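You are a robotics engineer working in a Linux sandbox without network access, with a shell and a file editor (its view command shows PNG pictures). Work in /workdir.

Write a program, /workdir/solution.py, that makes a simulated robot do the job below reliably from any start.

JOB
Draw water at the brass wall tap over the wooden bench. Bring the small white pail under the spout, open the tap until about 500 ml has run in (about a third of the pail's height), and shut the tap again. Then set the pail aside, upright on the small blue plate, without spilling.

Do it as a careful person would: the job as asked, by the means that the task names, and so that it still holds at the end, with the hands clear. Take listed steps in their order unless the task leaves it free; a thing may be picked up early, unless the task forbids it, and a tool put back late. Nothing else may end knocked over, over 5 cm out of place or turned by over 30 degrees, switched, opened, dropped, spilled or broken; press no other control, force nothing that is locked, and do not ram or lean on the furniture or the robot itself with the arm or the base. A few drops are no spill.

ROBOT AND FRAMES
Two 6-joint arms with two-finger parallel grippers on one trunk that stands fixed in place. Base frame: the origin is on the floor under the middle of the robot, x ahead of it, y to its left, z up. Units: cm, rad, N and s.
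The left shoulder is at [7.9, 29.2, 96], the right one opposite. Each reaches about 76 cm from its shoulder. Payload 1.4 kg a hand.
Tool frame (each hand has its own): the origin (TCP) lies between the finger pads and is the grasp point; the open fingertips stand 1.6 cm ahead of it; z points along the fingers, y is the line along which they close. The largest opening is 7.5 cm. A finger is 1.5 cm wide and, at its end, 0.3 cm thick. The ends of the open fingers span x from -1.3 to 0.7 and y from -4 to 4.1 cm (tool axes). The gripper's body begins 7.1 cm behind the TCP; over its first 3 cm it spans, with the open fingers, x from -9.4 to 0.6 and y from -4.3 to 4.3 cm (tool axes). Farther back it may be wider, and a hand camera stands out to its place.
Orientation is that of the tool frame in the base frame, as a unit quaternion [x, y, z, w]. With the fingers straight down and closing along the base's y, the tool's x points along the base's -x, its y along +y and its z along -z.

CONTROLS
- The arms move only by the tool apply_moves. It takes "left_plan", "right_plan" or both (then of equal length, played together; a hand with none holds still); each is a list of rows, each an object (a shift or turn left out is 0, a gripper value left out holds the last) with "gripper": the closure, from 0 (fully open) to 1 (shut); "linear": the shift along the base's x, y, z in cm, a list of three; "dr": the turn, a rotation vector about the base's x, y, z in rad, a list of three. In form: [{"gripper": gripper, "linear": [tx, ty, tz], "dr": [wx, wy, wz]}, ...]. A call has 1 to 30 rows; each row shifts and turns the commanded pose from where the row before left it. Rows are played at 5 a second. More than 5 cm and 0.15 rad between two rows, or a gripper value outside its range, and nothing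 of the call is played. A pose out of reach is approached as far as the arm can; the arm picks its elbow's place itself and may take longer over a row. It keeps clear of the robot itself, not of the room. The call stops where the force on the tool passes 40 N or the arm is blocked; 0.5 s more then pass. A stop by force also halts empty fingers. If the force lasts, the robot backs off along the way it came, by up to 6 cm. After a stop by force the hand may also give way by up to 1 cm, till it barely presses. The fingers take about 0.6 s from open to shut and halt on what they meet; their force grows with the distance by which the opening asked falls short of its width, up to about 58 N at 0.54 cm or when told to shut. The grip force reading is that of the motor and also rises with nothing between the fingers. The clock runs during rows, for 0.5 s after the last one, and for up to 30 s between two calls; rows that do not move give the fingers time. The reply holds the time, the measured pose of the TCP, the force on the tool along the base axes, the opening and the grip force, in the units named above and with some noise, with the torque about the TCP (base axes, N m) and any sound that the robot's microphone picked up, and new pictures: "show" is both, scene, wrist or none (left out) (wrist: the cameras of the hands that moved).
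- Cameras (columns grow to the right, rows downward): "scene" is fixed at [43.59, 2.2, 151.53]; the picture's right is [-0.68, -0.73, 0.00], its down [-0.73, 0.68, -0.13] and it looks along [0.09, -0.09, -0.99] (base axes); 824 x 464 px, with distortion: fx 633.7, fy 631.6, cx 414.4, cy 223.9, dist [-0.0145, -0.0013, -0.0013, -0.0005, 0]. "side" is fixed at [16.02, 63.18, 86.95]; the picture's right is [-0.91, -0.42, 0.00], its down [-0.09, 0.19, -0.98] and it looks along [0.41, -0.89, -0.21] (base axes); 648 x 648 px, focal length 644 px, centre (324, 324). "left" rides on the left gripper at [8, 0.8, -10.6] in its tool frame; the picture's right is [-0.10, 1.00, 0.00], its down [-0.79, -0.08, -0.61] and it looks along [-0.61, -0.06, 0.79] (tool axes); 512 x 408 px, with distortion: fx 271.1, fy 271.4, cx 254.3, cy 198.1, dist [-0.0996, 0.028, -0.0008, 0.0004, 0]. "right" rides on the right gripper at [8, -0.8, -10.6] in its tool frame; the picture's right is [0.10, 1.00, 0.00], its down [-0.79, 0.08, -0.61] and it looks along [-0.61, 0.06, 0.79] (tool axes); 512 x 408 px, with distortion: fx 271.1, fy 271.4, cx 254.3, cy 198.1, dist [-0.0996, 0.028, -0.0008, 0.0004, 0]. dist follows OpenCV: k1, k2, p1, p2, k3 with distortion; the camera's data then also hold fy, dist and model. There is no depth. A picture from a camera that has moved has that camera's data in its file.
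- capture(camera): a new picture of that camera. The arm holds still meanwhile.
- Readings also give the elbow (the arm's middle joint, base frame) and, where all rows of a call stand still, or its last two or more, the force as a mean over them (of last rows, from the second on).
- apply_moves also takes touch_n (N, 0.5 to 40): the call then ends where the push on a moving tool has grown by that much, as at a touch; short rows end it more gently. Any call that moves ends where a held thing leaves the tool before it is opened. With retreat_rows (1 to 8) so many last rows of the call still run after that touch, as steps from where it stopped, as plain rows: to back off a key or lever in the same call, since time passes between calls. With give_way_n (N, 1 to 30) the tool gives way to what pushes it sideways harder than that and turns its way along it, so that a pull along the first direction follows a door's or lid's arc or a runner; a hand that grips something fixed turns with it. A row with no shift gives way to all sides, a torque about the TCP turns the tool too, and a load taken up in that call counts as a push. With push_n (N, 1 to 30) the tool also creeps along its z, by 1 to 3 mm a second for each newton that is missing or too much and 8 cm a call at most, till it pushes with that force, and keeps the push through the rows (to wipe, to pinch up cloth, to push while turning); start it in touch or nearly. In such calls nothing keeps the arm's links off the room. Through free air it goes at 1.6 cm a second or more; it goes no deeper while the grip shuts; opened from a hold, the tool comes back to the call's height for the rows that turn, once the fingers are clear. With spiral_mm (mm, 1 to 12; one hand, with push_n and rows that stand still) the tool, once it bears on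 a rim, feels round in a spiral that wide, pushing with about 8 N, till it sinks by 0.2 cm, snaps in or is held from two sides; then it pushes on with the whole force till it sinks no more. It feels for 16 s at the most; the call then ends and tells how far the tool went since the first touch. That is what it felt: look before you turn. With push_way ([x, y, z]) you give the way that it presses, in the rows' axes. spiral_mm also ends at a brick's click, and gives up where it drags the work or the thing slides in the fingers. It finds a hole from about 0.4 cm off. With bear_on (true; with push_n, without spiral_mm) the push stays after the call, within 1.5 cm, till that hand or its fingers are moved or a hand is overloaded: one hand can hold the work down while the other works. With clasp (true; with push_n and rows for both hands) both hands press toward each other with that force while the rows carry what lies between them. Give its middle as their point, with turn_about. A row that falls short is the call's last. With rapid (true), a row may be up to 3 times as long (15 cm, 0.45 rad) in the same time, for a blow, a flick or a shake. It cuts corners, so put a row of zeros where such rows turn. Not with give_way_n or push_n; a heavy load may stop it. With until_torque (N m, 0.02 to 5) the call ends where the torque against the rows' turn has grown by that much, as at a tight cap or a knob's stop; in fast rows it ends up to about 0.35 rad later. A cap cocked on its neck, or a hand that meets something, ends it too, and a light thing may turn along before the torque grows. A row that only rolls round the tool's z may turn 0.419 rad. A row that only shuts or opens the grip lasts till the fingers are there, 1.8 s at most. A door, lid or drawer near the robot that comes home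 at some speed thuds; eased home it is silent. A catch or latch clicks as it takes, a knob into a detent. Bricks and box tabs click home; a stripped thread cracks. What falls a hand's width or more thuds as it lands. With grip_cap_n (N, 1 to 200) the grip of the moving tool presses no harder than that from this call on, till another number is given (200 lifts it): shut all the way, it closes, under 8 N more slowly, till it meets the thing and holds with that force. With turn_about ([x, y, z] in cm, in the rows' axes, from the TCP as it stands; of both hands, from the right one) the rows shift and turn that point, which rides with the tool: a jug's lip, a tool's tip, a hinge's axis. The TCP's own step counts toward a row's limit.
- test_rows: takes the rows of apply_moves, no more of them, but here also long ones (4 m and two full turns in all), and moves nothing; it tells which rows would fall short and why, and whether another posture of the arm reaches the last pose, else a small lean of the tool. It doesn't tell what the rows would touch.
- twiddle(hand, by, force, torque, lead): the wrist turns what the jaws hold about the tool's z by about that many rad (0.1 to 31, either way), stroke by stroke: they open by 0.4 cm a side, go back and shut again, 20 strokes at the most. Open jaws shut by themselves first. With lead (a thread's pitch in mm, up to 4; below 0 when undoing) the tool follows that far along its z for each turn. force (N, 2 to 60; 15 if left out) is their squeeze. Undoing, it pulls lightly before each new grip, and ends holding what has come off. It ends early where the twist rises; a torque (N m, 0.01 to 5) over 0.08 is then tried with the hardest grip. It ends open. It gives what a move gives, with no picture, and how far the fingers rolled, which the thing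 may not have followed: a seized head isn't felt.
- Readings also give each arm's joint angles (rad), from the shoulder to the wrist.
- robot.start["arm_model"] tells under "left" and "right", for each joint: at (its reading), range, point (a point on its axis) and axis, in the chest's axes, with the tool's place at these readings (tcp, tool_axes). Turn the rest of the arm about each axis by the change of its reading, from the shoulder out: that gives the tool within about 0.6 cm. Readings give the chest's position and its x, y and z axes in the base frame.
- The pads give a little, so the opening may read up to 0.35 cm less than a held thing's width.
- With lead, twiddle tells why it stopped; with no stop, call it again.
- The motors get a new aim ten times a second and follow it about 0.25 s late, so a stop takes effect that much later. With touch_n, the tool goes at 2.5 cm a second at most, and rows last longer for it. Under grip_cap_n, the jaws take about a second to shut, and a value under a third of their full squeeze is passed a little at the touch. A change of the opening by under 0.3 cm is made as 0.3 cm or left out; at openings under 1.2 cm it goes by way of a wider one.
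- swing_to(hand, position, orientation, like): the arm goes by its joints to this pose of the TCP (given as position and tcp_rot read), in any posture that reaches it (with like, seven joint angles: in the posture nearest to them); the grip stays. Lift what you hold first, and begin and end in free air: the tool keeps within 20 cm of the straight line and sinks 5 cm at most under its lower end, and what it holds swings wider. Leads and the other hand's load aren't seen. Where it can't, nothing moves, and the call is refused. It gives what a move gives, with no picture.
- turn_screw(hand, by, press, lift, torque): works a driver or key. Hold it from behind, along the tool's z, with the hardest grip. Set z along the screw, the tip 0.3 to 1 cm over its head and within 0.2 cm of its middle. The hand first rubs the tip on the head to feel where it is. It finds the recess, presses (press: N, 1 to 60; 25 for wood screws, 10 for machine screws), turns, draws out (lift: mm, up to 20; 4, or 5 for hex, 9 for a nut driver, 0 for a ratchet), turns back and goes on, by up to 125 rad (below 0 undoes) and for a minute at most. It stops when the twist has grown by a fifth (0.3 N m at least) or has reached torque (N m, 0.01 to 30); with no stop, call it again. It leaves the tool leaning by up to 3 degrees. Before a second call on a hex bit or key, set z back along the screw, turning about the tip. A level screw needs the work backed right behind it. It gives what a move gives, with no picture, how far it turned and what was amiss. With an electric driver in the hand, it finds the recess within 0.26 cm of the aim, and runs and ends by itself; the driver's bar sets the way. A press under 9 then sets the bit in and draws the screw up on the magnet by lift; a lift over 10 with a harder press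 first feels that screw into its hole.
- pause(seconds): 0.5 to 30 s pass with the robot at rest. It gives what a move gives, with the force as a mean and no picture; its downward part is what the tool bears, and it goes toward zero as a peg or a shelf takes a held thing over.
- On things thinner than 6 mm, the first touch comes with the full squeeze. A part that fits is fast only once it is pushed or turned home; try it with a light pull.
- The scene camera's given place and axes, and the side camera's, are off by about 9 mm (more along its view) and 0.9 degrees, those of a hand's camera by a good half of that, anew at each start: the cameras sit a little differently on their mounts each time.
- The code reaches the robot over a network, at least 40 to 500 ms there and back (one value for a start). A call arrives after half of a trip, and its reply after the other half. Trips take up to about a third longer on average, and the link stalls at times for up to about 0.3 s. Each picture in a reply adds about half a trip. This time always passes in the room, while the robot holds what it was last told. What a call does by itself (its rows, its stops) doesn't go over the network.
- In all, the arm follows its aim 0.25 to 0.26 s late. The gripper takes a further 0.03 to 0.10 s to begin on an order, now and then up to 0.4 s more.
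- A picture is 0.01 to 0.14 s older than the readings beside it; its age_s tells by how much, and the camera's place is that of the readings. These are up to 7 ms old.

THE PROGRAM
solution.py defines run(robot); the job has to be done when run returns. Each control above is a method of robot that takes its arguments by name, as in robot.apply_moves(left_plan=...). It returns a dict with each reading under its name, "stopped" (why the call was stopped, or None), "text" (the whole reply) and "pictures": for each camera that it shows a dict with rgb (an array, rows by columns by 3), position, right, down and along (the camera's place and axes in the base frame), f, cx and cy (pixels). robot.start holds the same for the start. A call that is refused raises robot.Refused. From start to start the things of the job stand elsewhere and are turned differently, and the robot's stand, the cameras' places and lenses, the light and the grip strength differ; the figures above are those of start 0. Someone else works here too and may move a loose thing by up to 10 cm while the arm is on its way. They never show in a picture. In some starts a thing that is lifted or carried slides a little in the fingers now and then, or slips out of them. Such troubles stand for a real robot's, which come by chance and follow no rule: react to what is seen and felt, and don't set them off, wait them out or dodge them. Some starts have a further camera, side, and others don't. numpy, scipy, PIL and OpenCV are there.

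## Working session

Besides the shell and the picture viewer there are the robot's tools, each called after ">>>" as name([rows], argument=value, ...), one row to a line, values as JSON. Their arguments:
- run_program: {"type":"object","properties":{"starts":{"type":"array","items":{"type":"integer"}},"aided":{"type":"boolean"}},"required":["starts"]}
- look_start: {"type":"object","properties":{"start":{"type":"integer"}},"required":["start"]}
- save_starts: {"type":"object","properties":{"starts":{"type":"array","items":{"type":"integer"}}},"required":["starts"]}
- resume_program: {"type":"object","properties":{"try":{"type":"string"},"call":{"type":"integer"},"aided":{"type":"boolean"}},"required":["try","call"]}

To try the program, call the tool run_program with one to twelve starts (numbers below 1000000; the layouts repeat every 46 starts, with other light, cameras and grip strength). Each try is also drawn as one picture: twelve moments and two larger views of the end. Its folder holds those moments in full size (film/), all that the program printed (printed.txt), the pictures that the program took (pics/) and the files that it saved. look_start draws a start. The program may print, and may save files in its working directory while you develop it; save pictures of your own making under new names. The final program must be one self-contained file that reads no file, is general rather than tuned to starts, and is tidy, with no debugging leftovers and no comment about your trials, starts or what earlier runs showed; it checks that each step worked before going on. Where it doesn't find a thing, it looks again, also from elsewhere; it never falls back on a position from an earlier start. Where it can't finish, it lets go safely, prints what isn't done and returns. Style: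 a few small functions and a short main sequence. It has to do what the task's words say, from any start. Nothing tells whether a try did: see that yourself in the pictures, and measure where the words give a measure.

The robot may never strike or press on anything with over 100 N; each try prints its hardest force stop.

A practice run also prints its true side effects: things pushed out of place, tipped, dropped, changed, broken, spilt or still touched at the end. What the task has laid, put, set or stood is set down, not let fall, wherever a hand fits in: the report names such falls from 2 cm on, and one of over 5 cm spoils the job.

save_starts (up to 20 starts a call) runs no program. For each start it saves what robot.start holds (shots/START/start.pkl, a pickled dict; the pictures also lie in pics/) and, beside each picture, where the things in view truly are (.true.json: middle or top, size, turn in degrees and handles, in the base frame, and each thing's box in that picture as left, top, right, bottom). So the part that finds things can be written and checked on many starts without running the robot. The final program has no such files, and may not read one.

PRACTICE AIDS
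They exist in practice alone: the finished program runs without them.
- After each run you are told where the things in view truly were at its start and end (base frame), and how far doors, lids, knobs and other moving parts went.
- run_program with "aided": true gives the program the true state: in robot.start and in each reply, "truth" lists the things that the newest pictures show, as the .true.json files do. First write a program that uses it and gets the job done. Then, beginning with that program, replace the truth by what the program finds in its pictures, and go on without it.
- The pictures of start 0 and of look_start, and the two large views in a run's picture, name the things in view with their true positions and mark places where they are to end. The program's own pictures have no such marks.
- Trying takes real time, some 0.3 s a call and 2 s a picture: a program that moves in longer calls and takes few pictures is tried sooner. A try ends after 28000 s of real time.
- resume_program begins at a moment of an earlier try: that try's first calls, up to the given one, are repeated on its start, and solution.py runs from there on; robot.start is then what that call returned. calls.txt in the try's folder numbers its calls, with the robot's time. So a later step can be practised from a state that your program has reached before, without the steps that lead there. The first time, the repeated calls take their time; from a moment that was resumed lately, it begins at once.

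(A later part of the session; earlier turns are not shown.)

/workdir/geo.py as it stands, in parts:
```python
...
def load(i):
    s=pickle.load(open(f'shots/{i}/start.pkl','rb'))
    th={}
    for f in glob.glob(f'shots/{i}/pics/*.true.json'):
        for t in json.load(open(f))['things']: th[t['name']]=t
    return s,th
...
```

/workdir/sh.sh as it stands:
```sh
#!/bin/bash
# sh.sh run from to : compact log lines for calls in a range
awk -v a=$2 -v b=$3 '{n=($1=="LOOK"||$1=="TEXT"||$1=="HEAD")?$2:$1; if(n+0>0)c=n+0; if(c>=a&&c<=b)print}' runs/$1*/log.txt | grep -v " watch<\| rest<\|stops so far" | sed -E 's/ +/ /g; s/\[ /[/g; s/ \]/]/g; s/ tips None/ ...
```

```bash
cd /workdir && ./sh.sh 016_start4 44 165 200 | sed 's/ fix .*//'
```

```text
 44 l grip 0 -> 0.8 49.9
 45 l t90.6 hold<take<fetch to [50.74 -2.66 55.18] err [-0.79 0.49 -1.32] [0.2 1.1 -0.] F [0.7, -0.3, -4.1] M [-0.04, -0.08, 0.0] w 0.8 el 1.347
 46 l t92.1 hold<take<fetch to [50.74 -2.66 55.18] err [-0.42 0.43 -0.55] [0.9 1. 0.4] F [3.1, -1.4, -6.8] M [-0.04, -0.05, -0.01] w 0.76 el 1.354
 47 l t93.4 hold<take<fetch to [50.74 -2.66 55.18] err [-0.23 0.32 -0.28] [0.8 0.3 -0.1] F [1.5, -0.8, -4.3] M [0.04, 0.03, 0.03] w 0.76 el 1.358
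LOOK 49 right t96.7 hold<take<fetch {'tap': 0.9, 'plate': 0.29, 'pail': 0.73}
 head 1.1 (true 0.0) pail [44.62 -7.72 54.35] lean 5.3 true [45.7, -7.2, 53.5] 5
 50 l t99.0 hold<take<fetch to [51.45 -1.37 54.57] err [-0.31 -0.3 0.05] [-0.7 0. -0.5] F [-0.8, 0.8, -3.1] M [-0.05, -0.07, -0.01] w 0.76 el 1.297
LOOK 52 right t101.0 hold<take<fetch {'tap': 0.94, 'plate': 0.3, 'pail': 0.58}
 head 1.2 (true 0.0) pail [44.8 -7.02 53.69] lean 0.5 true [46.1, -6.5, 52.8] 2
 53 l t102.9 hold<take<fetch to [51.87 -1.3 54.49] err [0.52 -0.44 0.71] [-0.5 -0.7 -0.2] F [1.0, -1.1, -2.1] M [0.01, 0.0, 0.03] w 0.76 el 1.25
 54 l t104.2 hold<take<fetch to [51.87 -1.3 54.49] err [0.49 -0.25 0.63] [0.1 -0.9 0.2] F [0.8, -0.4, -0.9] M [-0.03, -0.08, -0.03] w 0.76 el 1.253
 55 l t105.5 hold<take<fetch to [51.87 -1.3 54.49] err [0.24 -0.02 0.38] [0.1 -0.4 0.1] F [-0.8, -1.4, 0.5] M [0.09, -0.04, 0.03] w 0.76 el 1.26
LOOK 57 right t107.6 hold<take<fetch {'tap': 0.98, 'plate': 0.32, 'pail': 0.64}
 head 1.2 (true 0.0) plate [57.57 6.85] true [58.5, 7.9, 46.2] pail [46.9 -6.29 53.16] lean 4.2 true [47.2, -6.2, 53.0] 2
 59 l t113.5 carry<fill to [53.57 5.12 57.54] err [-1.62 -0.42 -1.42] [-0.5 2.7 -1.2] F [2.0, -2.8, -4.2] M [-0.03, 0.06, 0.02] w 0.76 el 1.417
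 60 l t115.0 carry<fill to [53.57 5.12 57.54] err [0.24 0.78 -0.27] [0.6 -0.4 0.8] F [1.5, -0.9, -3.9] M [0.06, 0.07, -0.03] w 0.76 el 1.419
 61 l t116.3 carry<fill to [53.57 5.12 57.54] err [0.24 0.48 -0.17] [0.6 -0.4 0.5] F [0.3, 0.1, -3.8] M [0.03, -0.03, 0.02] w 0.76 el 1.414
 62 l t118.8 carry<fill to [55.99 10.16 58.02] err [-0.02 -0.63 0.15] [-0.3 -0.5 -0.8] F [-0.1, 0.2, -3.6] M [0.02, -0.04, -0.01] w 0.76 el 1.3
 63 l t121.9 carry<fill to [59.51 12.76 56.82] err [0.79 -0.37 1.61] [0.3 -0.9 0.1] F [-6.6, 2.5, 5.4] M [0.05, 0.03, -0.05] w 0.76 el 1.148
 64 l t123.4 carry<fill to [59.51 12.76 56.82] err [0.02 0.23 -0.16] [-0.1 -0.1 0.3] F [-2.9, 0.9, 2.5] M [0.12, 0.02, -0.01] w 0.76 el 1.15
 65 l t124.6 hold<fill to [59.51 12.76 56.82] err [-0.02 0.14 -0.13] [-0.1 -0.1 0.2] F [-0.8, 0.6, 0.6] M [0.07, 0.03, 0.0] w 0.76 el 1.15
LOOK 67 right t129.0 hold<fill {'tap': 0.94, 'plate': 0.31, 'pail': 0.64}
 head 1.1 (true 0.0) plate [59.25 8.37] true [58.9, 8.3, 46.2] pail [56.91 7.85 54.25] lean 4.5 true [56.3, 7.3, 54.7] 6
 68 l t132.1 hold<fill to [58.13 12.47 59.89] err [-0.61 0.16 -1.24] [-0.4 0.9 -0.2] F [0.9, 0.7, -4.2] M [0.0, -0.05, -0.06] w 0.76 el 1.021
 69 l t133.4 hold<fill to [58.13 12.47 59.89] err [0.04 0.03 -0.03] [0.1 0.2 0.1] F [3.0, -1.0, -5.1] M [-0.03, -0.04, -0.06] w 0.76 el 1.009
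LOOK 71 right t135.5 hold<fill {'tap': 0.9, 'plate': 0.33, 'pail': 0.62}
 head 0.9 (true 0.0) plate [59.29 8.29] true [58.9, 8.3, 46.2] pail [55.42 7.99 56.4] lean 15.2 true [54.5, 7.3, 57.3] 18
 TEXT 73 None ['left hand out of reach, approached as far as the arm can: row 7 (row 7: the arm is stretched; short by 0.3 cm and 0.0 rad)']
 73 l t142.1 carry<fill to [63.64 7.4 58.68] err [-6.49 4.86 -1.41] [16.3 20.1 0.1] F [-2.1, 2.1, -4.5] M [0.57, 0.38, -0.09] w 0.76 el 0.297
 74 l t146.2 carry<fill to [63.64 7.4 58.68] err [1.1 -0.93 -1.16] [-1.1 -1.1 1.2] F [8.9, -3.2, -10.9] M [0.44, 0.44, 0.03] w 0.76 el 0.391
 75 l t147.6 carry<fill to [63.64 7.4 58.68] err [3.76 -1.35 3.31] [-2.9 -8.4 2.] F [-12.5, 4.6, 6.9] M [0.01, -0.15, 0.07] w 0.76 el 0.614
TROUBLE the left arm met something
LOOK 77 right t151.9 clear {'tap': 0.9, 'plate': 0.65, 'pail': 0.63}
 head 0.9 (true 0.0) plate [59.26 8.03] true [58.9, 8.3, 46.2] pail [62.97 0.47 60.35] lean 6.7 true [63.0, 0.6, 59.6] 5
 78 l t154.8 set_down<clear to [66.29 6.28 53.91] err [-1.31 0.5 3.12] [-0.3 -1.6 1.9] F [1.3, -0.9, -3.8] M [0.14, 0.19, 0.03] w 0.76 el 0.305
LOOK 80 right t157.2 set_down<clear {'tap': 0.85, 'plate': 0.52, 'pail': 0.68}
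 head 1.1 (true 0.0) plate [59.33 8.1] true [58.9, 8.3, 46.2] pail [60.01 1.74 55.23] lean 2.8 true [59.7, 1.8, 55.0] 1
 81 l t159.0 set_down<clear to [67.02 5.77 53.98] err [-1.85 0.92 2.91] [-1. -3.8 2.] F [2.9, -0.8, -4.7] M [0.08, -0.05, 0.05] w 0.76 el 0.323
LOOK 83 right t161.0 set_down<clear {'tap': 0.79, 'plate': 0.55, 'pail': 0.71}
 head 1.3 (true 0.0) plate [59.55 8.06] true [58.9, 8.3, 46.2] pail [59.86 1.77 56.73] lean 3.5 true [59.6, 1.8, 56.3] 1
 84 l grip 4 -> 3.96 0.1
 85 l t165.7 let_go<set_down<clear to [61.46 7.45 65.8] err [1.73 -0.42 3.5] [-2. -4.5 -0.2] F [-7.7, 2.8, 4.7] M [0.0, -0.08, -0.02] w 3.96 el 1.297
TROUBLE the left arm met something
 86 l grip 4 -> 3.96 0.1
 87 l t169.5 let_go<clear to [57.59 8.73 75.34] err [-0.28 0.13 -0.71] [0.4 0.7 -0.4] F [-2.4, 1.9, -2.0] M [-0.06, -0.06, -0.06] w 3.96 el 1.696
 88 l grip 7.5 -> 7.44 0.0
LOOK 91 right t177.9 survey<_run_code {'tap': 0.95, 'plate': 0.59, 'pail': 0.91}
 head 1.5 (true 0.0) plate [58.25 7.35] true [58.9, 8.3, 46.2] pail [59.95 1.33 54.58] lean 2.4 true [60.4, 1.7, 54.4] 0
 93 l grip 6 -> 5.96 0.0
 94 l t185.8 take<fetch to [60.51 9.48 67.17] err [-0.15 0.63 0.64] [-0.2 -0.2 0.6] F [-6.0, 1.8, 1.3] M [0.03, 0.01, 0.04] w 5.96 el 1.079
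LOOK 95 left t186.7 take<fetch {'tap': 0.66, 'plate': 0.0, 'pail': 0.82}
 head 1.6 (true 0.0) pail [60.84 1.19 54.41] lean 1.2 true [60.4, 1.7, 54.4] 0
 96 l t189.2 take<fetch to [62.63 8.41 63.04] err [-0.48 -0.26 -0.58] [-0.2 0.9 -0.7] F [0.8, 0.1, 1.2] M [0.0, 0.1, -0.02] w 5.96 el 0.361
LOOK 97 left t190.2 take<fetch {'tap': 0.12, 'plate': 0.0, 'pail': 0.2}
 
TROUBLE the pail is not where it was
 98 l grip 4 -> 3.96 0.1
 99 l t195.1 let_go<clear to [59.64 10.25 71.36] err [-0.37 -0.14 -0.12] [0.1 -0.2 0.3] F [-9.5, 2.6, 2.1] M [0.0, -0.11, 0.08] w 3.96 el 1.127
 100 l grip 7.5 -> 7.44 0.0
LOOK 103 right t204.0 survey<_run_code {'tap': 0.92, 'plate': 0.59, 'pail': 0.91}
 head 1.7 (true 0.0) plate [58.06 7.29] true [58.9, 8.3, 46.2] pail [60. 1.39 54.58] lean 2.5 true [60.4, 1.7, 54.4] 0
 105 l grip 6 -> 5.96 0.1
 106 l t212.1 take<fetch to [61.9 9.41 67.47] err [0.29 0.32 1.01] [0.3 -1. 0.7] F [-5.9, 2.0, 3.1] M [0.04, 0.02, 0.05] w 5.96 el 0.841
 107 l t213.2 take<fetch to [61.9 9.41 67.47] err [-0.37 0.03 -0.65] [0.4 0.7 -0.1] F [-5.4, 2.1, 2.7] M [0.07, 0.01, 0.06] w 5.96 el 0.801
LOOK 108 left t214.1 take<fetch {'tap': 0.57, 'plate': 0.0, 'pail': 0.87}
 head 1.9 (true 0.0) pail [60.94 1.04 54.35] lean 1.6 true [60.4, 1.7, 54.4] 0
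 109 l t216.5 take<fetch to [62.96 8.34 63.13] err [-0.59 0.02 0.09] [-0.8 0.8 -0.4] F [-1.6, 0.7, 1.7] M [-0.01, 0.08, 0.02] w 5.96 el 0.302
LOOK 110 left t217.4 take<fetch {'tap': 0.13, 'plate': 0.0, 'pail': 0.18}
 
TROUBLE the pail is not where it was
 111 l grip 4 -> 3.96 0.0
 112 l t221.8 let_go<clear to [58.95 10.7 70.75] err [0.68 -0.47 1.54] [-0.4 -2.1 -0.] F [-9.6, 2.3, 1.1] M [-0.07, -0.12, 0.0] w 3.96 el 1.096
 113 l t223.6 let_go<clear to [58.95 10.7 70.75] err [-0.99 0.25 -1.18] [0.6 1.7 -0.2] F [-7.8, 2.0, 0.9] M [-0.02, -0.04, 0.02] w 3.96 el 1.107
TROUBLE the left arm met something
 114 l grip 4 -> 3.96 0.0
 115 l t227.1 let_go<clear to [55.36 13.04 78.57] err [0.68 -0.24 -0.18] [-0. -0.7 0.3] F [8.8, -2.7, -2.3] M [0.0, -0.01, 0.05] w 3.96 el 1.316
 116 l grip 7.5 -> 7.44 0.1
LOOK 119 right t234.7 survey<_run_code {'tap': 0.93, 'plate': 0.59, 'pail': 0.88}
 head 2.0 (true 0.0) plate [58.14 7.31] true [58.9, 8.3, 46.2] pail [60.04 1.46 54.52] lean 2.5 true [60.4, 1.7, 54.4] 0
 121 l grip 6 -> 5.96 0.1
 122 l t242.7 take<fetch to [62.25 9.54 67.58] err [0.74 0.36 1.31] [0.3 -1.5 0.8] F [0.3, 0.7, 2.9] M [-0.01, -0.01, 0.04] w 5.96 el 0.726
 123 l t244.0 take<fetch to [62.25 9.54 67.58] err [-0.52 0.21 -0.29] [0.1 0.8 -0.2] F [-0.7, 0.6, 2.6] M [0.03, 0.05, 0.02] w 5.96 el 0.747
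LOOK 124 left t245.0 take<fetch {'tap': 0.6, 'plate': 0.0, 'pail': 0.85}
 head 2.2 (true 0.0) pail [60.95 1.04 54.32] lean 2.0 true [60.4, 1.7, 54.4] 0
 125 l t247.6 take<fetch to [62.96 8.28 63.13] err [-0.93 0.14 -0.48] [-0.4 1.4 -0.8] F [-0.2, 0.3, 0.2] M [-0.01, 0.07, -0.05] w 5.96 el 0.309
 126 l t248.7 take<fetch to [62.96 8.28 63.13] err [0.53 -0.35 0.67] [-0.8 -2. -0.5] F [0.1, -0.1, -0.5] M [-0.03, -0.08, -0.1] w 5.96 el 0.258
LOOK 127 left t249.7 take<fetch {'tap': 0.45, 'plate': 0.0, 'pail': 0.72}
 head 2.2 (true 0.0) pail [60.83 1.18 54.44] lean 1.2 true [60.4, 1.7, 54.4] 0
 128 l t252.5 take<fetch to [66.03 5.95 56.57] err [-1.36 0.91 0.28] [1.8 3.5 0.2] F [-0.2, 0.8, 2.5] M [0.06, -0.07, -0.03] w 5.96 el 0.267
 129 l t253.7 take<fetch to [66.03 5.95 56.57] err [1.2 0.13 3.34] [-0. -2. 0.3] F [1.4, 0.3, 6.5] M [-0.04, 0.13, -0.09] w 5.96 el 0.251
 130 l t254.8 take<fetch to [66.03 5.95 56.57] err [-0.38 0.25 0.77] [0.3 0.2 0.1] F [0.2, 1.4, 5.6] M [-0.05, 0.06, -0.11] w 5.96 el 0.258
 131 l grip 0 -> 0.6 50.4
 132 l t258.6 hold<take<fetch to [61.04 6.89 55.15] err [2.95 -0.45 2.7] [1. -6.9 2.8] F [5.6, -5.0, -2.4] M [1.03, 1.01, 0.59] w 0.64 el 0.815
 133 l t260.6 hold<take<fetch to [61.04 6.89 55.15] err [2.19 -0.66 2.03] [-1.4 -3.4 0.6] F [-0.2, -2.5, 5.8] M [0.68, 0.76, 0.45] w 0.64 el 0.777
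 134 l t262.8 hold<take<fetch to [61.04 6.89 55.15] err [2.57 -0.68 1.81] [-1.8 -4.5 1.4] F [9.8, -4.2, -5.7] M [0.36, 0.44, 0.23] w 0.6 el 0.759
TROUBLE the left arm met something
LOOK 136 right t267.1 clear {'tap': 0.86, 'plate': 0.55, 'pail': 0.64}
 head 2.0 (true 0.0) plate [57.42 6.43] true [57.6, 6.9, 46.2] pail [61.04 -0.7 57.86] lean 21.4 true [61.6, -0.3, 57.7] 21
 137 l t274.7 set_down<clear to [62.05 8.03 54.02] err [-1.18 0.04 0.59] [-4.1 -3.9 0.4] F [8.9, -4.7, -10.6] M [1.19, 1.37, 0.48] w 0.6 el 0.316
LOOK 139 right t277.2 set_down<clear {'tap': 0.73, 'plate': 0.71, 'pail': 0.49}
 head 2.1 (true 0.0) plate [57.24 6.59] true [57.6, 6.9, 46.2] pail [60.94 1.31 58.4] lean 16.7 true [61.2, 1.1, 57.7] 15
 140 l t279.7 set_down<clear to [62.82 6.57 51.71] err [1.94 0.08 7.25] [-0.6 -15.9 2.4] F [1.1, -2.3, 0.6] M [0.76, 0.76, 0.71] w 0.64 el 0.29
LOOK 142 right t282.1 set_down<clear {'tap': 0.76, 'plate': 0.59, 'pail': 0.67}
 head 2.2 (true 0.0) plate [57.47 6.65] true [57.6, 6.9, 46.2] pail [59.66 1.16 55.73] lean 7.7 true [59.6, 1.1, 55.0] 6
 143 l grip 4 -> 4.0 0.0
 144 l t286.4 let_go<set_down<clear to [56.45 9.09 62.95] err [0.94 -0.08 1.6] [-1. -2.3 -0.1] F [-7.6, 3.9, 2.4] M [-0.01, -0.11, 0.02] w 4.0 el 1.232
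 145 l t287.7 let_go<set_down<clear to [56.45 9.09 62.95] err [-0.46 0.35 -0.47] [0.5 1.3 -0.2] F [-7.2, 3.5, 3.3] M [0.0, -0.06, -0.03] w 4.0 el 1.199
 146 l grip 7.5 -> 7.52 0.0
LOOK 150 right t298.9 survey<_run_code {'tap': 0.96, 'plate': 0.71, 'pail': 0.58}
 head 2.0 (true 0.0) plate [56.72 6.3] true [57.6, 6.9, 46.2] pail [53.74 4.84 55.33] lean 3.8 true [57.3, 6.7, 52.7] 0
 152 l grip 6 -> 6.0 0.1
 153 l t307.0 take<fetch to [54.49 13.37 68.15] err [-0.01 0.43 0.32] [0.3 0.2 0.3] F [-5.4, 1.5, 3.0] M [0.06, 0.07, 0.03] w 6.0 el 1.48
LOOK 154 left t307.9 take<fetch {'tap': 0.48, 'plate': 0.11, 'pail': 0.88}
 head 2.1 (true 0.0) pail [57.59 6.49 52.77] lean 0.7 true [57.3, 6.7, 52.7] 0
 155 l t311.0 take<fetch to [57.53 13.74 61.49] err [-0.2 -0.32 0.09] [-0.5 0.1 -0.7] F [-2.5, 1.1, 4.0] M [0.03, 0.11, -0.14] w 6.0 el 1.269
LOOK 156 left t311.9 take<fetch {'tap': 0.2, 'plate': 0.12, 'pail': 0.91}
 pail [57.68 6.32 52.65] lean 1.3 true [57.3, 6.7, 52.7] 0
 157 l t315.9 take<fetch to [61.97 12.06 54.79] err [0.25 -0.11 -0.12] [-0.1 -0. 0.] F [-4.4, 1.6, 4.8] M [-0.01, 0.03, -0.04] w 6.0 el 1.045
 158 l grip 0 -> 0.84 50.3
 159 l t318.9 hold<take<fetch to [62.03 11.99 56.61] err [-0.85 0.28 -1.3] [0.1 0.9 -0.] F [3.6, -1.7, -6.3] M [-0.03, -0.09, 0.0] w 0.84 el 1.098
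 160 l t320.5 hold<take<fetch to [62.03 11.99 56.61] err [-0.73 0.32 -0.79] [0.5 1.4 0.2] F [1.8, -0.4, -6.1] M [-0.03, -0.07, 0.0] w 0.84 el 1.1
 161 l t321.8 hold<take<fetch to [62.03 11.99 56.61] err [-0.21 0.18 -0.13] [0.6 0.4 0.1] F [0.5, -0.4, -4.0] M [0.04, 0.02, -0.04] w 0.84 el 1.096
LOOK 163 right t326.2 hold<take<fetch {'tap': 0.47, 'plate': 0.7, 'pail': 0.7}
 head 2.1 (true 0.0) plate [59.03 5.86] true [59.0, 5.7, 46.2] pail [58.42 6.56 55.4] lean 4.4 true [58.4, 6.5, 54.8] 5
 164 l t328.9 hold<take<fetch to [60.38 12.29 57.32] err [0.58 0.04 0.37] [-0.9 -1.1 -0.2] F [4.8, -1.3, -5.7] M [-0.02, -0.03, -0.02] w 0.84 el 1.175
 165 l t330.2 hold<take<fetch to [60.38 12.29 57.32] err [-0. -0.18 0.08] [0.4 -0.2 -0.1] F [1.0, 0.1, -3.1] M [0.01, -0.03, -0.04] w 0.84 el 1.178
```

```bash
cd /workdir && cat lay.py; cat kin.py; python3 - <<'E'
import pickle,numpy as np
L=pickle.load(open('L.pkl','rb')); print(type(L), L[0] if isinstance(L,list) else list(L.items())[:2])
E
```

```text
import pickle,json,glob,numpy as np,os
for i in sorted(int(d) for d in os.listdir('shots')):
    s=pickle.load(open(f'shots/{i}/start.pkl','rb'))
    th={}
    for f in glob.glob(f'shots/{i}/pics/*.true.json'):
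        for t in json.load(open(f))['things']: th[t['name']]=t
    o=f'{i:3d} '
    for n in th:
        t=th[n]
        if 'pail' in n: o+=f"pail {t['centre']} {t['size']} "
    for n in th:
        t=th[n]
        if 'plate' in n: o+=f"plate {t['centre']} {t['size']} "
    t=th.get('tap head')
    if t:o+=f"tap {t['centre']} {t['shut_open']} "
    o+=str([n for n in th if n not in('small berry pail','side plate','tap head')])
    print(o)
    print('      ',list(s['pictures']),s['pictures']['scene']['position'],s['pictures']['scene']['along'],s['pictures']['scene']['f'],s['left_position'],s['right_position'],s['chest position'])
import numpy as np,pickle
from scipy.spatial.transform import Rotation as Rot
from scipy.optimize import least_squares
def fk(m,q,full=False):
    R=np.eye(3);t=np.zeros(3);pts=[]
    for a,p,q0,qi in zip(m['axis'],m['point'],m['at'],q):
        a=np.array(a);p=np.array(p); pts.append(R@p+t+[0,0,96])
        Rj=Rot.from_rotvec(a*(qi-q0)).as_matrix()
        t=R@(p-Rj@p)+t; R=R@Rj
    P=R@np.array(m['tcp'])+t+[0,0,96]; A=R@np.array(m['tool_axes']).T
    return (P,A,pts) if full else (P,A)
def tool(heading,tilt,roll=0):
    base=np.diag([-1.,1,-1])
    return (Rot.from_euler('z',heading,degrees=True)*Rot.from_euler('y',-tilt,degrees=True)).as_matrix()@base@Rot.from_euler('z',roll,degrees=True).as_matrix()
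def ik(m,P,A,q0=None):
    idx=[0,1,3,4,5,6]; rg=np.array(m['range'])[idx]
    q=np.array(m['at'] if q0 is None else q0,float)
    def f(x):
        q[idx]=x; p,a=fk(m,q); return np.r_[p-P,30*Rot.from_matrix(a@A.T).as_rotvec()]
    r=least_squares(f,np.clip(q[idx],rg[:,0]+1e-3,rg[:,1]-1e-3),bounds=(rg[:,0],rg[:,1]))
    q[idx]=r.x; return q,np.linalg.norm(r.fun)
if __name__=='__main__':
    s=pickle.load(open('shots/0/start.pkl','rb')); M=s['arm_model']
    np.set_printoptions(precision=2,suppress=True,linewidth=150)
    m=M['right']
    for e in (0.035,0.2,0.4,0.6,0.8,1.0):
        q=np.array(m['at']);q[3]=e; P,A,pts=fk(m,q,True); print(e,np.linalg.norm(pts[4]-pts[1]))
    for side in('right','left'):
      for T in [(69.1,5),(69.1,0),(64.1,5),(64.1,-5),(59.1,5),(59.1,-5)]:
        for tilt in (45,60,70,80,90):
            o=f'{side} {T} tilt {tilt}: '
            for h in ((0,15,30,45,60) if side=='right' else (-45,-30,-15,0,15,30)):
                P=np.array([T[0]-3*np.cos(np.radians(h)),T[1]-3*np.sin(np.radians(h)),74.4])
                q,e=ik(M[side],P,tool(h,tilt)); o+=f' h{h}: {"%.2f"%q[3] if e<0.05 else "X%.1f"%e}'
            print(o)
<class 'list'> (0, array([ 51.9, -19. ]), array([60.9,  3.4]), array([69.1,  0. ]))
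```

View /workdir/runs/017_start2/film.png

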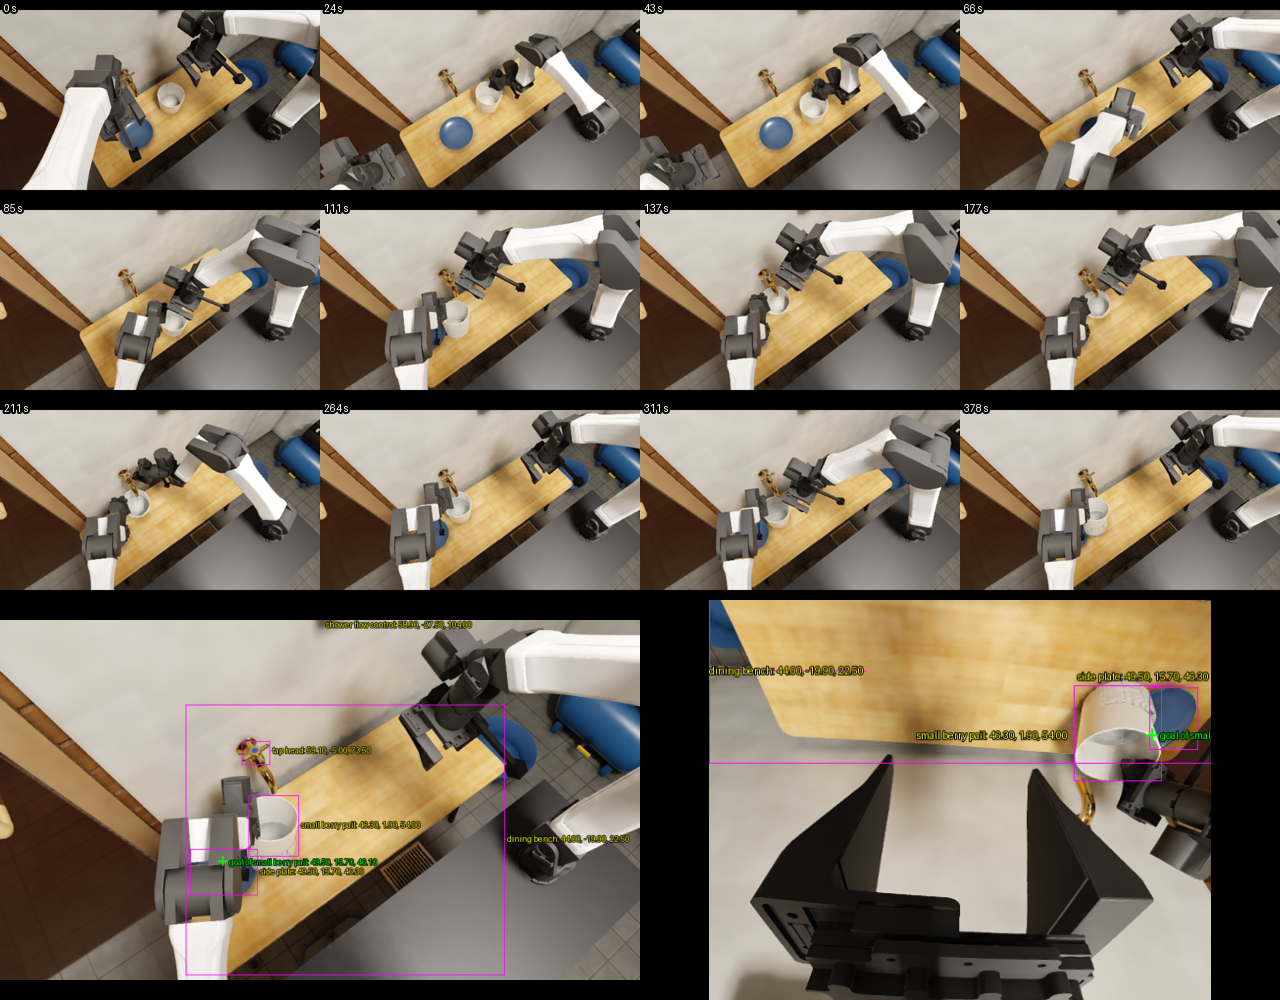

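```bash
cd /workdir && python3 - <<'E'
import pickle,numpy as np
np.set_printoptions(precision=1,suppress=True)
L=pickle.load(open('L.pkl','rb'))
rows=[]
for i,pa,pl,T in L:
    if i>45: continue
    S=T-[4.9,0]; d=pl-S
    rows.append((np.linalg.norm(d),i,T,d,pl,pa))
for r in sorted(rows,key=lambda r:r[0]): print('%2d'%r[1],'T',r[2],'plate-spout',r[3],'%.1f'%r[0],'dir %.0f'%np.degrees(np.arctan2(r[3][1],r[3][0])),'plate',r[4],'Ldist %.0f'%np.linalg.norm(r[4]-[7.9,29.2]),'pail',r[5],'Ld %.0f Rd %.0f'%(np.linalg.norm(r[5]-[7.9,29.2]),np.linalg.norm(r[5]-[7.9,-29.2])))
s=pickle.load(open('shots/0/start.pkl','rb')); m=s['arm_model']['left']
for k in m: print(k,np.array(m[k]).round(2).tolist())
E
```

```text
 0 T [69.1  0. ] plate-spout [-3.3  3.4] 4.7 dir 134 plate [60.9  3.4] Ldist 59 pail [ 51.9 -19. ] Ld 65 Rd 45
 5 T [64.1  0. ] plate-spout [-4.3  3.2] 5.4 dir 143 plate [54.9  3.2] Ldist 54 pail [ 39.8 -26.3] Ld 64 Rd 32
24 T [64.1  0. ] plate-spout [-5.5  3.4] 6.5 dir 148 plate [53.7  3.4] Ldist 53 pail [ 53.  -22.4] Ld 69 Rd 46
18 T [64.1  5. ] plate-spout [-6.5  2. ] 6.8 dir 163 plate [52.7  7. ] Ldist 50 pail [ 45.8 -17.2] Ld 60 Rd 40
36 T [59.1  0. ] plate-spout [-6.9 -3.5] 7.7 dir -153 plate [47.3 -3.5] Ldist 51 pail [ 34.9 -33.6] Ld 68 Rd 27
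29 T [59.1  0. ] plate-spout [-7.7 -1.8] 7.9 dir -167 plate [46.5 -1.8] Ldist 50 pail [ 37.9 -26.2] Ld 63 Rd 30
 4 T [69.1  0. ] plate-spout [-5.7  7.9] 9.7 dir 126 plate [58.5  7.9] Ldist 55 pail [ 58.1 -20.8] Ld 71 Rd 51
14 T [64.1  5. ] plate-spout [-9.2  3.4] 9.8 dir 160 plate [50.   8.4] Ldist 47 pail [ 44.6 -20.7] Ld 62 Rd 38
10 T [64.1  0. ] plate-spout [-8.8  5. ] 10.1 dir 150 plate [50.4  5. ] Ldist 49 pail [ 53.1 -33.3] Ld 77 Rd 45
32 T [59.1  0. ] plate-spout [-8.2  6. ] 10.2 dir 144 plate [46.  6.] Ldist 45 pail [ 45.8 -22.8] Ld 64 Rd 38
31 T [64.1  5. ] plate-spout [-7.5  7.3] 10.5 dir 136 plate [51.7 12.3] Ldist 47 pail [ 53.9 -11.4] Ld 61 Rd 49
33 T [64.1 -5. ] plate-spout [-8.1  6.8] 10.6 dir 140 plate [51.1  1.8] Ldist 51 pail [ 45.4 -39.5] Ld 78 Rd 39
34 T [64.1 -5. ] plate-spout [-11.3   4.4] 12.1 dir 159 plate [47.9 -0.6] Ldist 50 pail [ 50.3 -22.6] Ld 67 Rd 43
28 T [64.1  0. ] plate-spout [-12.9   1.9] 13.0 dir 172 plate [46.3  1.9] Ldist 47 pail [ 40.1 -19.6] Ld 58 Rd 34
 6 T [64.1  5. ] plate-spout [-11.8   6.8] 13.6 dir 150 plate [47.4 11.8] Ldist 43 pail [ 51.3 -20.3] Ld 66 Rd 44
45 T [59.1  0. ] plate-spout [-13.   -4.1] 13.6 dir -162 plate [41.2 -4.1] Ldist 47 pail [ 32.1 -33. ] Ld 67 Rd 24
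42 T [64.1  5. ] plate-spout [-6.  12.7] 14.0 dir 115 plate [53.2 17.7] Ldist 47 pail [ 42.6 -17. ] Ld 58 Rd 37
38 T [59.1  0. ] plate-spout [-11.1   9. ] 14.3 dir 141 plate [43.1  9. ] Ldist 41 pail [ 38.  -40.5] Ld 76 Rd 32
20 T [59.1  0. ] plate-spout [-11.1   9.1] 14.4 dir 141 plate [43.1  9.1] Ldist 41 pail [ 47.9 -23.4] Ld 66 Rd 40
44 T [69.1  5. ] plate-spout [-11.2   9.1] 14.4 dir 141 plate [53.  14.1] Ldist 48 pail [59.  -7.3] Ld 63 Rd 56
41 T [69.1  0. ] plate-spout [-10.5   9.9] 14.4 dir 137 plate [53.7  9.9] Ldist 50 pail [ 54.5 -32.8] Ld 78 Rd 47
30 T [59.1 -5. ] plate-spout [-14.9   1.1] 14.9 dir 176 plate [39.3 -3.9] Ldist 46 pail [ 35.9 -34.6] Ld 70 Rd 29
 2 T [59.1 -5. ] plate-spout [-11.6   9.6] 15.1 dir 140 plate [42.6  4.6] Ldist 43 pail [ 45.6 -20.1] Ld 62 Rd 39
23 T [64.1  0. ] plate-spout [-13.3   7.6] 15.3 dir 150 plate [45.9  7.6] Ldist 44 pail [ 48.4 -13.9] Ld 59 Rd 43
11 T [64.1  0. ] plate-spout [-15.5  -3.1] 15.8 dir -169 plate [43.7 -3.1] Ldist 48 pail [ 38.9 -25.2] Ld 63 Rd 31
43 T [64.1  0. ] plate-spout [-12.9  11.4] 17.2 dir 139 plate [46.3 11.4] Ldist 42 pail [ 38.6 -12. ] Ld 51 Rd 35
 7 T [59.1  5. ] plate-spout [-16.9  -4.3] 17.4 dir -166 plate [37.3  0.7] Ldist 41 pail [ 47.3 -28.4] Ld 70 Rd 39
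37 T [64.1 -5. ] plate-spout [-12.7  12.1] 17.5 dir 136 plate [46.5  7.1] Ldist 44 pail [ 49.7 -19.8] Ld 64 Rd 43
 9 T [64.1  5. ] plate-spout [-13.7  11.4] 17.8 dir 140 plate [45.5 16.4] Ldist 40 pail [ 41.7 -17.6] Ld 58 Rd 36
 8 T [64.1  5. ] plate-spout [-10.6  14.8] 18.2 dir 126 plate [48.6 19.8] Ldist 42 pail [ 43.2 -20.5] Ld 61 Rd 36
16 T [69.1  5. ] plate-spout [-17.9   4. ] 18.3 dir 167 plate [46.3  9. ] Ldist 43 pail [ 60.9 -20. ] Ld 72 Rd 54
27 T [64.1  0. ] plate-spout [-16.2   9.3] 18.7 dir 150 plate [43.   9.3] Ldist 40 pail [ 44.6 -24.1] Ld 65 Rd 37
26 T [64.1 -5. ] plate-spout [-17.    8.6] 19.1 dir 153 plate [42.2  3.6] Ldist 43 pail [ 55.  -26.1] Ld 73 Rd 47
 3 T [69.1  0. ] plate-spout [-20.1   4.1] 20.5 dir 168 plate [44.1  4.1] Ldist 44 pail [ 44.9 -15.1] Ld 58 Rd 40
19 T [69.1  0. ] plate-spout [-14.2  14.9] 20.6 dir 134 plate [50.  14.9] Ldist 44 pail [ 55.8 -29.4] Ld 76 Rd 48
39 T [64.1  0. ] plate-spout [-17.4  12.5] 21.4 dir 144 plate [41.8 12.5] Ldist 38 pail [ 54.  -23.2] Ld 70 Rd 46
17 T [59.1  5. ] plate-spout [-18.6  13.8] 23.2 dir 143 plate [35.6 18.8] Ldist 30 pail [ 46.3 -12.6] Ld 57 Rd 42
 1 T [59.1  0. ] plate-spout [-11.2  21.5] 24.2 dir 118 plate [43.  21.5] Ldist 36 pail [ 42.1 -13.6] Ld 55 Rd 38
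12 T [64.1  5. ] plate-spout [-16.   18.7] 24.6 dir 131 plate [43.2 23.7] Ldist 36 pail [44.9 -7.3] Ld 52 Rd 43
21 T [69.1  0. ] plate-spout [-19.1  16.2] 25.0 dir 140 plate [45.1 16.2] Ldist 39 pail [ 51.3 -10.2] Ld 59 Rd 47
35 T [64.1  0. ] plate-spout [-20.4  18.9] 27.8 dir 137 plate [38.8 18.9] Ldist 33 pail [ 48.2 -22.9] Ld 66 Rd 41
at [0.39, 0.41, 0.0, 1.61, 1.11, 1.57, 0.39]
range [[-2.58, 3.02], [-1.54, 2.06], [0.0, 0.0], [0.03, 3.05], [-1.54, 1.54], [0.03, 3.11], [-2.06, 2.06]]
point [[6.0, 30.0, -4.09], [7.85, 29.24, 0.0], [7.85, 29.24, 0.0], [17.65, 25.24, 24.18], [40.47, 15.93, 18.8], [44.14, 14.43, 11.41], [40.49, 15.94, 7.87]]
axis [[0.0, 0.0, -1.0], [0.38, 0.93, 0.0], [0.0, 0.0, 0.0], [0.38, 0.93, 0.0], [0.38, 0.93, 0.0], [0.93, -0.38, 0.0], [-0.0, -0.0, 1.0]]Traceback (most recent call last):
  File "<stdin>", line 11, in <module>
numpy._core._exceptions._UFuncOutputCastingError: Cannot cast ufunc 'multiply' output from dtype('float64') to dtype('bool') with casting rule 'same_kind'
```

```bash
cd /workdir && grep -n "^ *9[0-3] l\|^ *114 l\|CMD at\|LOOK 113\|LOOK 95" runs/017_start2/log.txt | cut -c1-250; cat > eh.py <<'E'
import numpy as np
from numpy.linalg import norm, inv
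from scipy.spatial.transform import Rotation
np.set_printoptions(precision=2, suppress=True, linewidth=200)
class H:
    def __init__(s, robot, side='left', cmd=None):
        s.robot, s.side, s.r = robot, side, robot.start
        s.cmd = np.array(s.p() if cmd is None else cmd, float); s.f = open('log.txt', 'w')
    def p(s): return np.array(s.r[s.side + '_position'])
    def R(s): return Rotation.from_quat(s.r[s.side + '_tcp_rot'])
    def mv(s, d, n, dr=(0, 0, 0), tag='', **k):
        p0, R0 = s.p(), s.R()
        s.r = s.robot.apply_moves(**{s.side + '_plan': [{'linear': (np.array(d) / n).tolist(), 'dr': (np.radians(dr) / n).tolist()}] * n}, **k)
        s.cmd += d
        print(tag, 'd', np.array(d, float), n, 'p', s.p(), 'moved', s.p() - p0, np.degrees((s.R() * R0.inv()).as_rotvec()).round(1), 'lag', s.cmd - s.p(), '%.1f' % norm(s.cmd - s.p()), 'F', s.r[s.side + '_ft_force'], 'q', np.array(s.r[s.side + '_joint angles']), (s.r['stopped'] or '')[:48], file=s.f, flush=True)
        if s.r['stopped']: s.cmd = p0.copy()
        return s.r['stopped']
E
cat eh.py - > solution.py <<'E'
def run(robot):
    h = H(robot, cmd=(59.1, -0.3, 63.9))
    h.mv((0,0,0), 10, tag='still')
    for i in range(8):
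        if h.mv((0,0,0.25), 5, tag='tiny'): break
    for i in range(8):
        if h.mv((0.3,-0.25,0.5), 3, tag='small'): break
E
```

```text
108:  90 l t180.3 hold<fill to [56.8   1.53 58.12] err [-1.16  0.8  -1.82] [2.2 2.8 0. ] F [-4.3, 1.8, 1.0] M [0.34, -0.06, -0.01] w 1.05 el 1.384 lag [ 2.4 -1.6  3.6] [-6. -6.  0.]
109:  91 l t181.8 hold<fill to [56.8   1.53 58.12] err [-0.17  0.22 -0.74] [0.3 0.6 0.2] F [-2.4, 1.9, -2.0] M [0.33, -0.06, 0.0] w 1.05 el 1.368 lag [ 2.6 -1.8  4.4] [-6. -7.  0.]
110:  92 l t183.1 hold<fill to [56.8   1.53 58.12] err [-0.12  0.12 -0.6 ] [0.1 0.3 0.1] F [2.0, -1.1, -8.3] M [0.35, -0.09, -0.02] w 1.05 el 1.368 lag [ 2.7 -1.9  5. ] [-6. -7. -0.]
111:  93 l t184.4 hold<fill to [56.8   1.53 58.12] err [-0.26  0.1  -0.6 ] [ 0.1  0.4 -0. ] F [3.5, -1.4, -11.1] M [0.31, -0.11, 0.0] w 1.05 el 1.375 lag [ 3.  -2.   5.6] [-6. -8. -0.]
113:LOOK 95 right t186.8 hold<fill {'tap': 0.94, 'plate': 0.65, 'pail': 0.72} fix [-1.4   0.51  1.21] [ 1.08 -2.91 -0.34] tips None
133:LOOK 113 right t225.1 fill {'tap': 0.93, 'plate': 0.65, 'pail': 0.75} fix [-1.02  0.6   1.26] [ 1.1  -2.21 -0.19] tips None
136:    CMD at stop [60.07 -1.31 64.45]
137: 114 l t228.1 hold<fill to [56.54  1.25 58.15] err [-2.22  1.87 -3.38] [6.2 4.6 1.3] F [-1.1, 0.3, 0.2] M [0.43, 0.04, 0.03] w 0.84 el 1.388 lag [0. 0. 0.] [-0.  0. -0.]
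180:    CMD at stop [40.68 11.56 53.54]
232:    CMD at stop [46.14  7.8  58.65]
```

>>> resume_program(try="runs/017_start2", call=113, aided=true)

```text
start 2: the program ran to its end; ended at 246 s after 12 calls; force stops 0; side effects: side plate was pushed out of place; small berry pail is still touched; picture: runs/018_start2/film.png
truly, at the start (base frame, cm): small berry pail middle [45.6, -20.1, 52.0], turned 44.0 degrees; side plate middle [42.6, 4.6, 46.2], turned -122.0 degrees; shower flow control middle [58.9, -27.5, 104.0], turned to 0.0 degrees (shut 0.0, open 90.0); tap head middle [59.1, -5.0, 73.5], turned to 0.0 degrees (shut 0.0, open 85.0)
truly, at the end (base frame, cm): small berry pail middle [50.4, -1.4, 52.9], turned 97.0 degrees; side plate middle [49.5, 15.5, 46.2], turned -117.0 degrees; tap head middle [59.1, -5.0, 73.5], turned to -0.0 degrees (shut 0.0, open 85.0); shower flow control middle [58.9, -27.5, 104.0], turned to 0.0 degrees (shut 0.0, open 90.0); dining bench middle [44.0, -19.9, 22.5], turned -90.0 degrees
truly, parts that move: shower flow control turns from 0 (shut) to 90 (open) degrees: 0 at the start, 0 to 0 on the way, 0 at the end; tap head turns from 0 (shut) to 85 (open) degrees: 0 at the start, 0 to 43.3 on the way, -0 at the end
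```

```bash
cd /workdir && cat runs/018_start2/log.txt; ./sh.sh 017_start2 0 60 190 | sed 's/ fix .*//; s/ F \[.*//'
```

```text
still d [0. 0. 0.] 10 p [55.95  2.13 56.75] moved [-0.02  0.01 -0.03] [ 0.1  0.1 -0.1] lag [ 3.15 -2.43  7.15] 8.2 F [1.3, 0.0, -8.6] q [ 0.5   1.59  0.    1.38 -0.87  1.57  0.16] 
tiny d [0.   0.   0.25] 5 p [55.51  2.41 56.37] moved [-0.44  0.28 -0.38] [ 0.4  0.7 -0. ] lag [ 3.59 -2.71  7.78] 9.0 F [2.1, -0.1, -11.7] q [ 0.5   1.58  0.    1.4  -0.87  1.57  0.16] 
tiny d [0.   0.   0.25] 5 p [55.22  2.56 56.13] moved [-0.29  0.15 -0.24] [0.3 0.5 0.2] lag [ 3.88 -2.86  8.27] 9.6 F [2.4, -1.5, -10.8] q [ 0.5   1.58  0.    1.41 -0.87  1.58  0.16] 
tiny d [0.   0.   0.25] 5 p [55.08  2.65 56.06] moved [-0.14  0.09 -0.07] [0.1 0.1 0.1] lag [ 4.02 -2.95  8.59] 9.9 F [2.0, -1.4, -13.1] q [ 0.5   1.58  0.    1.41 -0.87  1.58  0.16] 
tiny d [0.   0.   0.25] 5 p [54.94  2.75 56.06] moved [-0.14  0.1   0.  ] [ 0.2  0.3 -0.1] lag [ 4.16 -3.05  8.84] 10.2 F [2.9, -1.2, -13.9] q [ 0.5   1.58  0.    1.42 -0.87  1.58  0.16] 
tiny d [0.   0.   0.25] 5 p [54.9   2.77 56.18] moved [-0.04  0.02  0.12] [0.1 0.1 0.1] lag [ 4.2  -3.07  8.97] 10.4 F [3.0, -1.7, -15.0] q [ 0.5   1.57  0.    1.42 -0.86  1.58  0.16] 
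tiny d [0.   0.   0.25] 5 p [54.87  2.88 56.27] moved [-0.03  0.11  0.09] [0.5 0.1 0.4] lag [ 4.23 -3.18  9.13] 10.6 F [5.4, -3.4, -16.4] q [ 0.5   1.56  0.    1.43 -0.86  1.59  0.16] 
tiny d [0.   0.   0.25] 5 p [54.85  2.92 56.35] moved [-0.02  0.04  0.08] [0.3 0.4 0.1] lag [ 4.25 -3.22  9.3 ] 10.7 F [7.3, -3.5, -18.0] q [ 0.5   1.56  0.    1.43 -0.85  1.59  0.16] 
tiny d [0.   0.   0.25] 5 p [54.81  3.   56.54] moved [-0.04  0.08  0.19] [0.6 0.  0.4] lag [ 4.29 -3.3   9.36] 10.8 F [11.2, -8.9, -23.4] q [ 0.5   1.55  0.    1.44 -0.84  1.61  0.16] 
small d [ 0.3  -0.25  0.5 ] 3 p [55.03  2.69 57.11] moved [ 0.22 -0.31  0.57] [-0.4  0.1 -0.5] lag [ 4.37 -3.24  9.29] 10.8 F [5.3, -4.7, -17.7] q [ 0.5   1.53  0.    1.44 -0.83  1.59  0.16] 
small d [ 0.3  -0.25  0.5 ] 3 p [55.33  2.42 57.77] moved [ 0.3  -0.27  0.66] [-0.4 -0.5 -0.1] lag [ 4.37 -3.22  9.13] 10.6 F [0.4, -0.8, -11.1] q [ 0.5   1.52  0.    1.45 -0.83  1.59  0.16] 
small d [ 0.3  -0.25  0.5 ] 3 p [53.83  3.79 55.79] moved [-1.5   1.37 -1.98] [5.2 4.3 0.3] lag [ 6.17 -4.84 11.61] 14.0 F [0.1, -0.6, -2.8] q [ 0.51  1.52  0.    1.45 -0.72  1.62  0.13] stopped in row 3 (left hand): the arm was blocke
LOOK 3 right t5.8 survey<_run_code {'tap': 0.94, 'plate': 0.97, 'pail': 0.9}
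 head 0.2 (true 0.0) plate [42.46 4.28] true [42.6, 4.6, 46.2] pail [45.96 -20.15 52.3] lean 0.4 true [45.6, -20.1, 52.0] 0
 5 r grip 6 -> 5.99 0.1
 6 r t14.9 take<fetch to [47.01 -27.51 66.02] err [-0.05 0.23 0.37] [-0.4 -0.1 0.3]
LOOK 7 right t15.8 take<fetch {'tap': 0.28, 'plate': 0.13, 'pail': 0.91}
 pail [45.98 -19.94 52.31] lean 0.3 true [45.6, -20.1, 52.0] 0
 8 r t18.3 take<fetch to [46.81 -26.83 61.45] err [0.02 -0.3 -0.07] [-0.1 -0.3 -0.]
LOOK 9 right t19.2 take<fetch {'tap': 0.19, 'plate': 0.02, 'pail': 0.88}
 pail [46.16 -19.76 52.29] lean 0.3 true [45.6, -20.1, 52.0] 0
 10 r t22.6 take<fetch to [50.67 -24.17 54.94] err [0.14 -0.12 -0.02] [0.1 -0.1 0.3]
 11 r grip 0 -> 1.08 56.7
 12 r t25.3 hold<take<fetch to [50.93 -24.23 56.18] err [-0.97 0.01 -1.19] [-0.2 0.9 0.]
 13 r t26.8 hold<take<fetch to [50.93 -24.23 56.18] err [-0.15 -0.03 -0.2] [-0.2 0.9 -0.1]
LOOK 15 left t31.6 hold<take<fetch {'tap': 0.88, 'plate': 0.0, 'pail': 0.61}
 head -0.6 (true 0.0) pail [47.88 -20.05 52.83] lean 3.7 true [46.6, -19.4, 53.4] 4
 16 r t33.8 hold<take<fetch to [48.98 -23.71 56.98] err [-0.1 -0.13 -0.05] [0.5 0.8 0.]
LOOK 18 left t36.0 hold<take<fetch {'tap': 0.84, 'plate': 0.0, 'pail': 0.65}
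 head -1.5 (true 0.0) pail [46.35 -20.38 53.04] lean 0.7 true [44.8, -19.2, 54.0] 2
 20 r t43.2 carry<fetch to [44.32 -21.18 57.35] err [0.14 -0.08 0.23] [-0. -0.4 -0.6]
 21 r t46.1 carry<fetch to [39.94 -16.08 58.05] err [0.22 -0.04 0.02] [0.2 -0.6 0.1]
LOOK 23 left t50.5 fetch {'tap': 0.92, 'plate': 0.42, 'pail': 0.73}
 head -1.5 (true 0.0) plate [42.77 4.64] true [42.6, 4.6, 46.2] pail [35.57 -14.75 53.93] lean 3.0 true [34.5, -13.6, 55.0] 1
 24 r t53.9 set_down<fetch to [40.05 -15.93 54.89] err [0.66 0.21 0.84] [0.1 -1.4 0.]
LOOK 26 left t56.1 set_down<fetch {'tap': 0.89, 'plate': 0.42, 'pail': 0.68}
 head -1.6 (true 0.0) plate [42.98 4.74] true [42.6, 4.6, 46.2] pail [36.05 -14.16 51.68] lean 1.4 true [34.9, -13.1, 52.8] 2
 27 r grip 4 -> 3.97 0.1
 28 r t60.4 let_go<set_down<fetch to [38.01 -19.57 63.4] err [-0.22 0.12 -0.32] [0.3 0.5 0.]
 29 r grip 7.5 -> 7.45 0.1
 32 l grip 6 -> 5.99 0.2
 33 l t69.9 take<fetch to [41.98 -6.99 66.06] err [-0.07 0.05 0.2] [0.5 0.1 -0.5]
LOOK 34 left t70.8 take<fetch {'tap': 0.78, 'plate': 0.0, 'pail': 0.92}
 head -1.5 (true 0.0) pail [35.03 -13.73 51.67] lean 1.1 true [34.6, -13.1, 52.0] 0
 35 l t73.8 take<fetch to [39.31 -7.14 61.14] err [0.4 -0.26 0.22] [-0.9 -0.2 0.]
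LOOK 36 left t74.7 take<fetch {'tap': 0.46, 'plate': 0.0, 'pail': 0.88}
 head -1.6 (true 0.0) pail [35.07 -13.88 51.83] lean 1.4 true [34.6, -13.1, 52.0] 0
 37 l t78.5 take<fetch to [41.38 -11.01 54.79] err [-0.07 0.33 -0.21] [0.5 0.3 0.4]
 38 l grip 0 -> 1.05 57.3
 39 l t81.3 hold<take<fetch to [41.21 -10.75 56.2] err [-0.52 0.71 -1.57] [1.2 0.1 0.1]
 40 l t82.8 hold<take<fetch to [41.21 -10.75 56.2] err [-0.24 0.12 -0.09] [0.7 0.7 -0.3]
LOOK 42 right t86.1 hold<take<fetch {'tap': 0.31, 'plate': 0.35, 'pail': 0.82}
 plate [44.33 5.77] true [42.6, 4.6, 46.2] pail [36.12 -12.91 54.78] lean 0.4 true [34.5, -13.5, 53.8] 3
 43 l t88.2 hold<take<fetch to [39.69 -11.56 54.77] err [0.53 -0.46 1.28] [-0.9 -0.7 -0.1]
 44 l t89.5 hold<take<fetch to [39.69 -11.56 54.77] err [-0.08 0.12 -0.06] [0. 0.2 0.3]
LOOK 46 right t91.8 hold<take<fetch {'tap': 0.22, 'plate': 0.29, 'pail': 0.8}
 pail [35.02 -13.73 53.26] lean 0.8 true [33.3, -14.3, 52.4] 4
 48 l t97.5 carry<fill to [42.02 -4.07 57.14] err [-0.98 0.06 -1.2] [0.2 1.3 -0.1]
 49 l t99.0 carry<fill to [42.02 -4.07 57.14] err [-0.34 0.09 -0.27] [0.2 0.7 -0.]
 50 l t101.7 carry<fill to [45.72 2.02 57.29] err [-0.25 -0.14 -0.08] [0.2 -0.2 -0.3]
 51 l t104.6 carry<fill to [49.14 6.1 58.19] err [-0.11 -0.29 -0.04] [-0.4 0.1 -0.5]
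 52 l t105.7 hold<fill to [49.14 6.1 58.19] err [0.24 0.02 0.14] [-0.1 -0.3 0.1]
LOOK 54 right t109.3 hold<fill {'tap': 0.86, 'plate': 0.26, 'pail': 0.63}
 head -1.5 (true 0.0) pail [44.34 2.85 55.83] lean 16.7 true [43.7, 1.9, 56.4] 17
 55 l t111.3 hold<fill to [50.13 5.9 59.89] err [0.23 0.17 -0.02] [-0.2 0.2 0.8]
LOOK 57 right t113.3 hold<fill {'tap': 0.87, 'plate': 0.19, 'pail': 0.69}
 head -1.1 (true 0.0) pail [45.64 2.74 56.89] lean 14.6 true [44.8, 2.0, 57.6] 16
 59 l t120.6 carry<fill to [54.88 1.72 59.24] err [0.6 0.42 0.67] [2.1 -1.1 -0.]
 60 l t121.9 carry<fill to [54.88 1.72 59.24] err [0.7 -0.38 0.94] [-0.7 -1.3 0.2]
```

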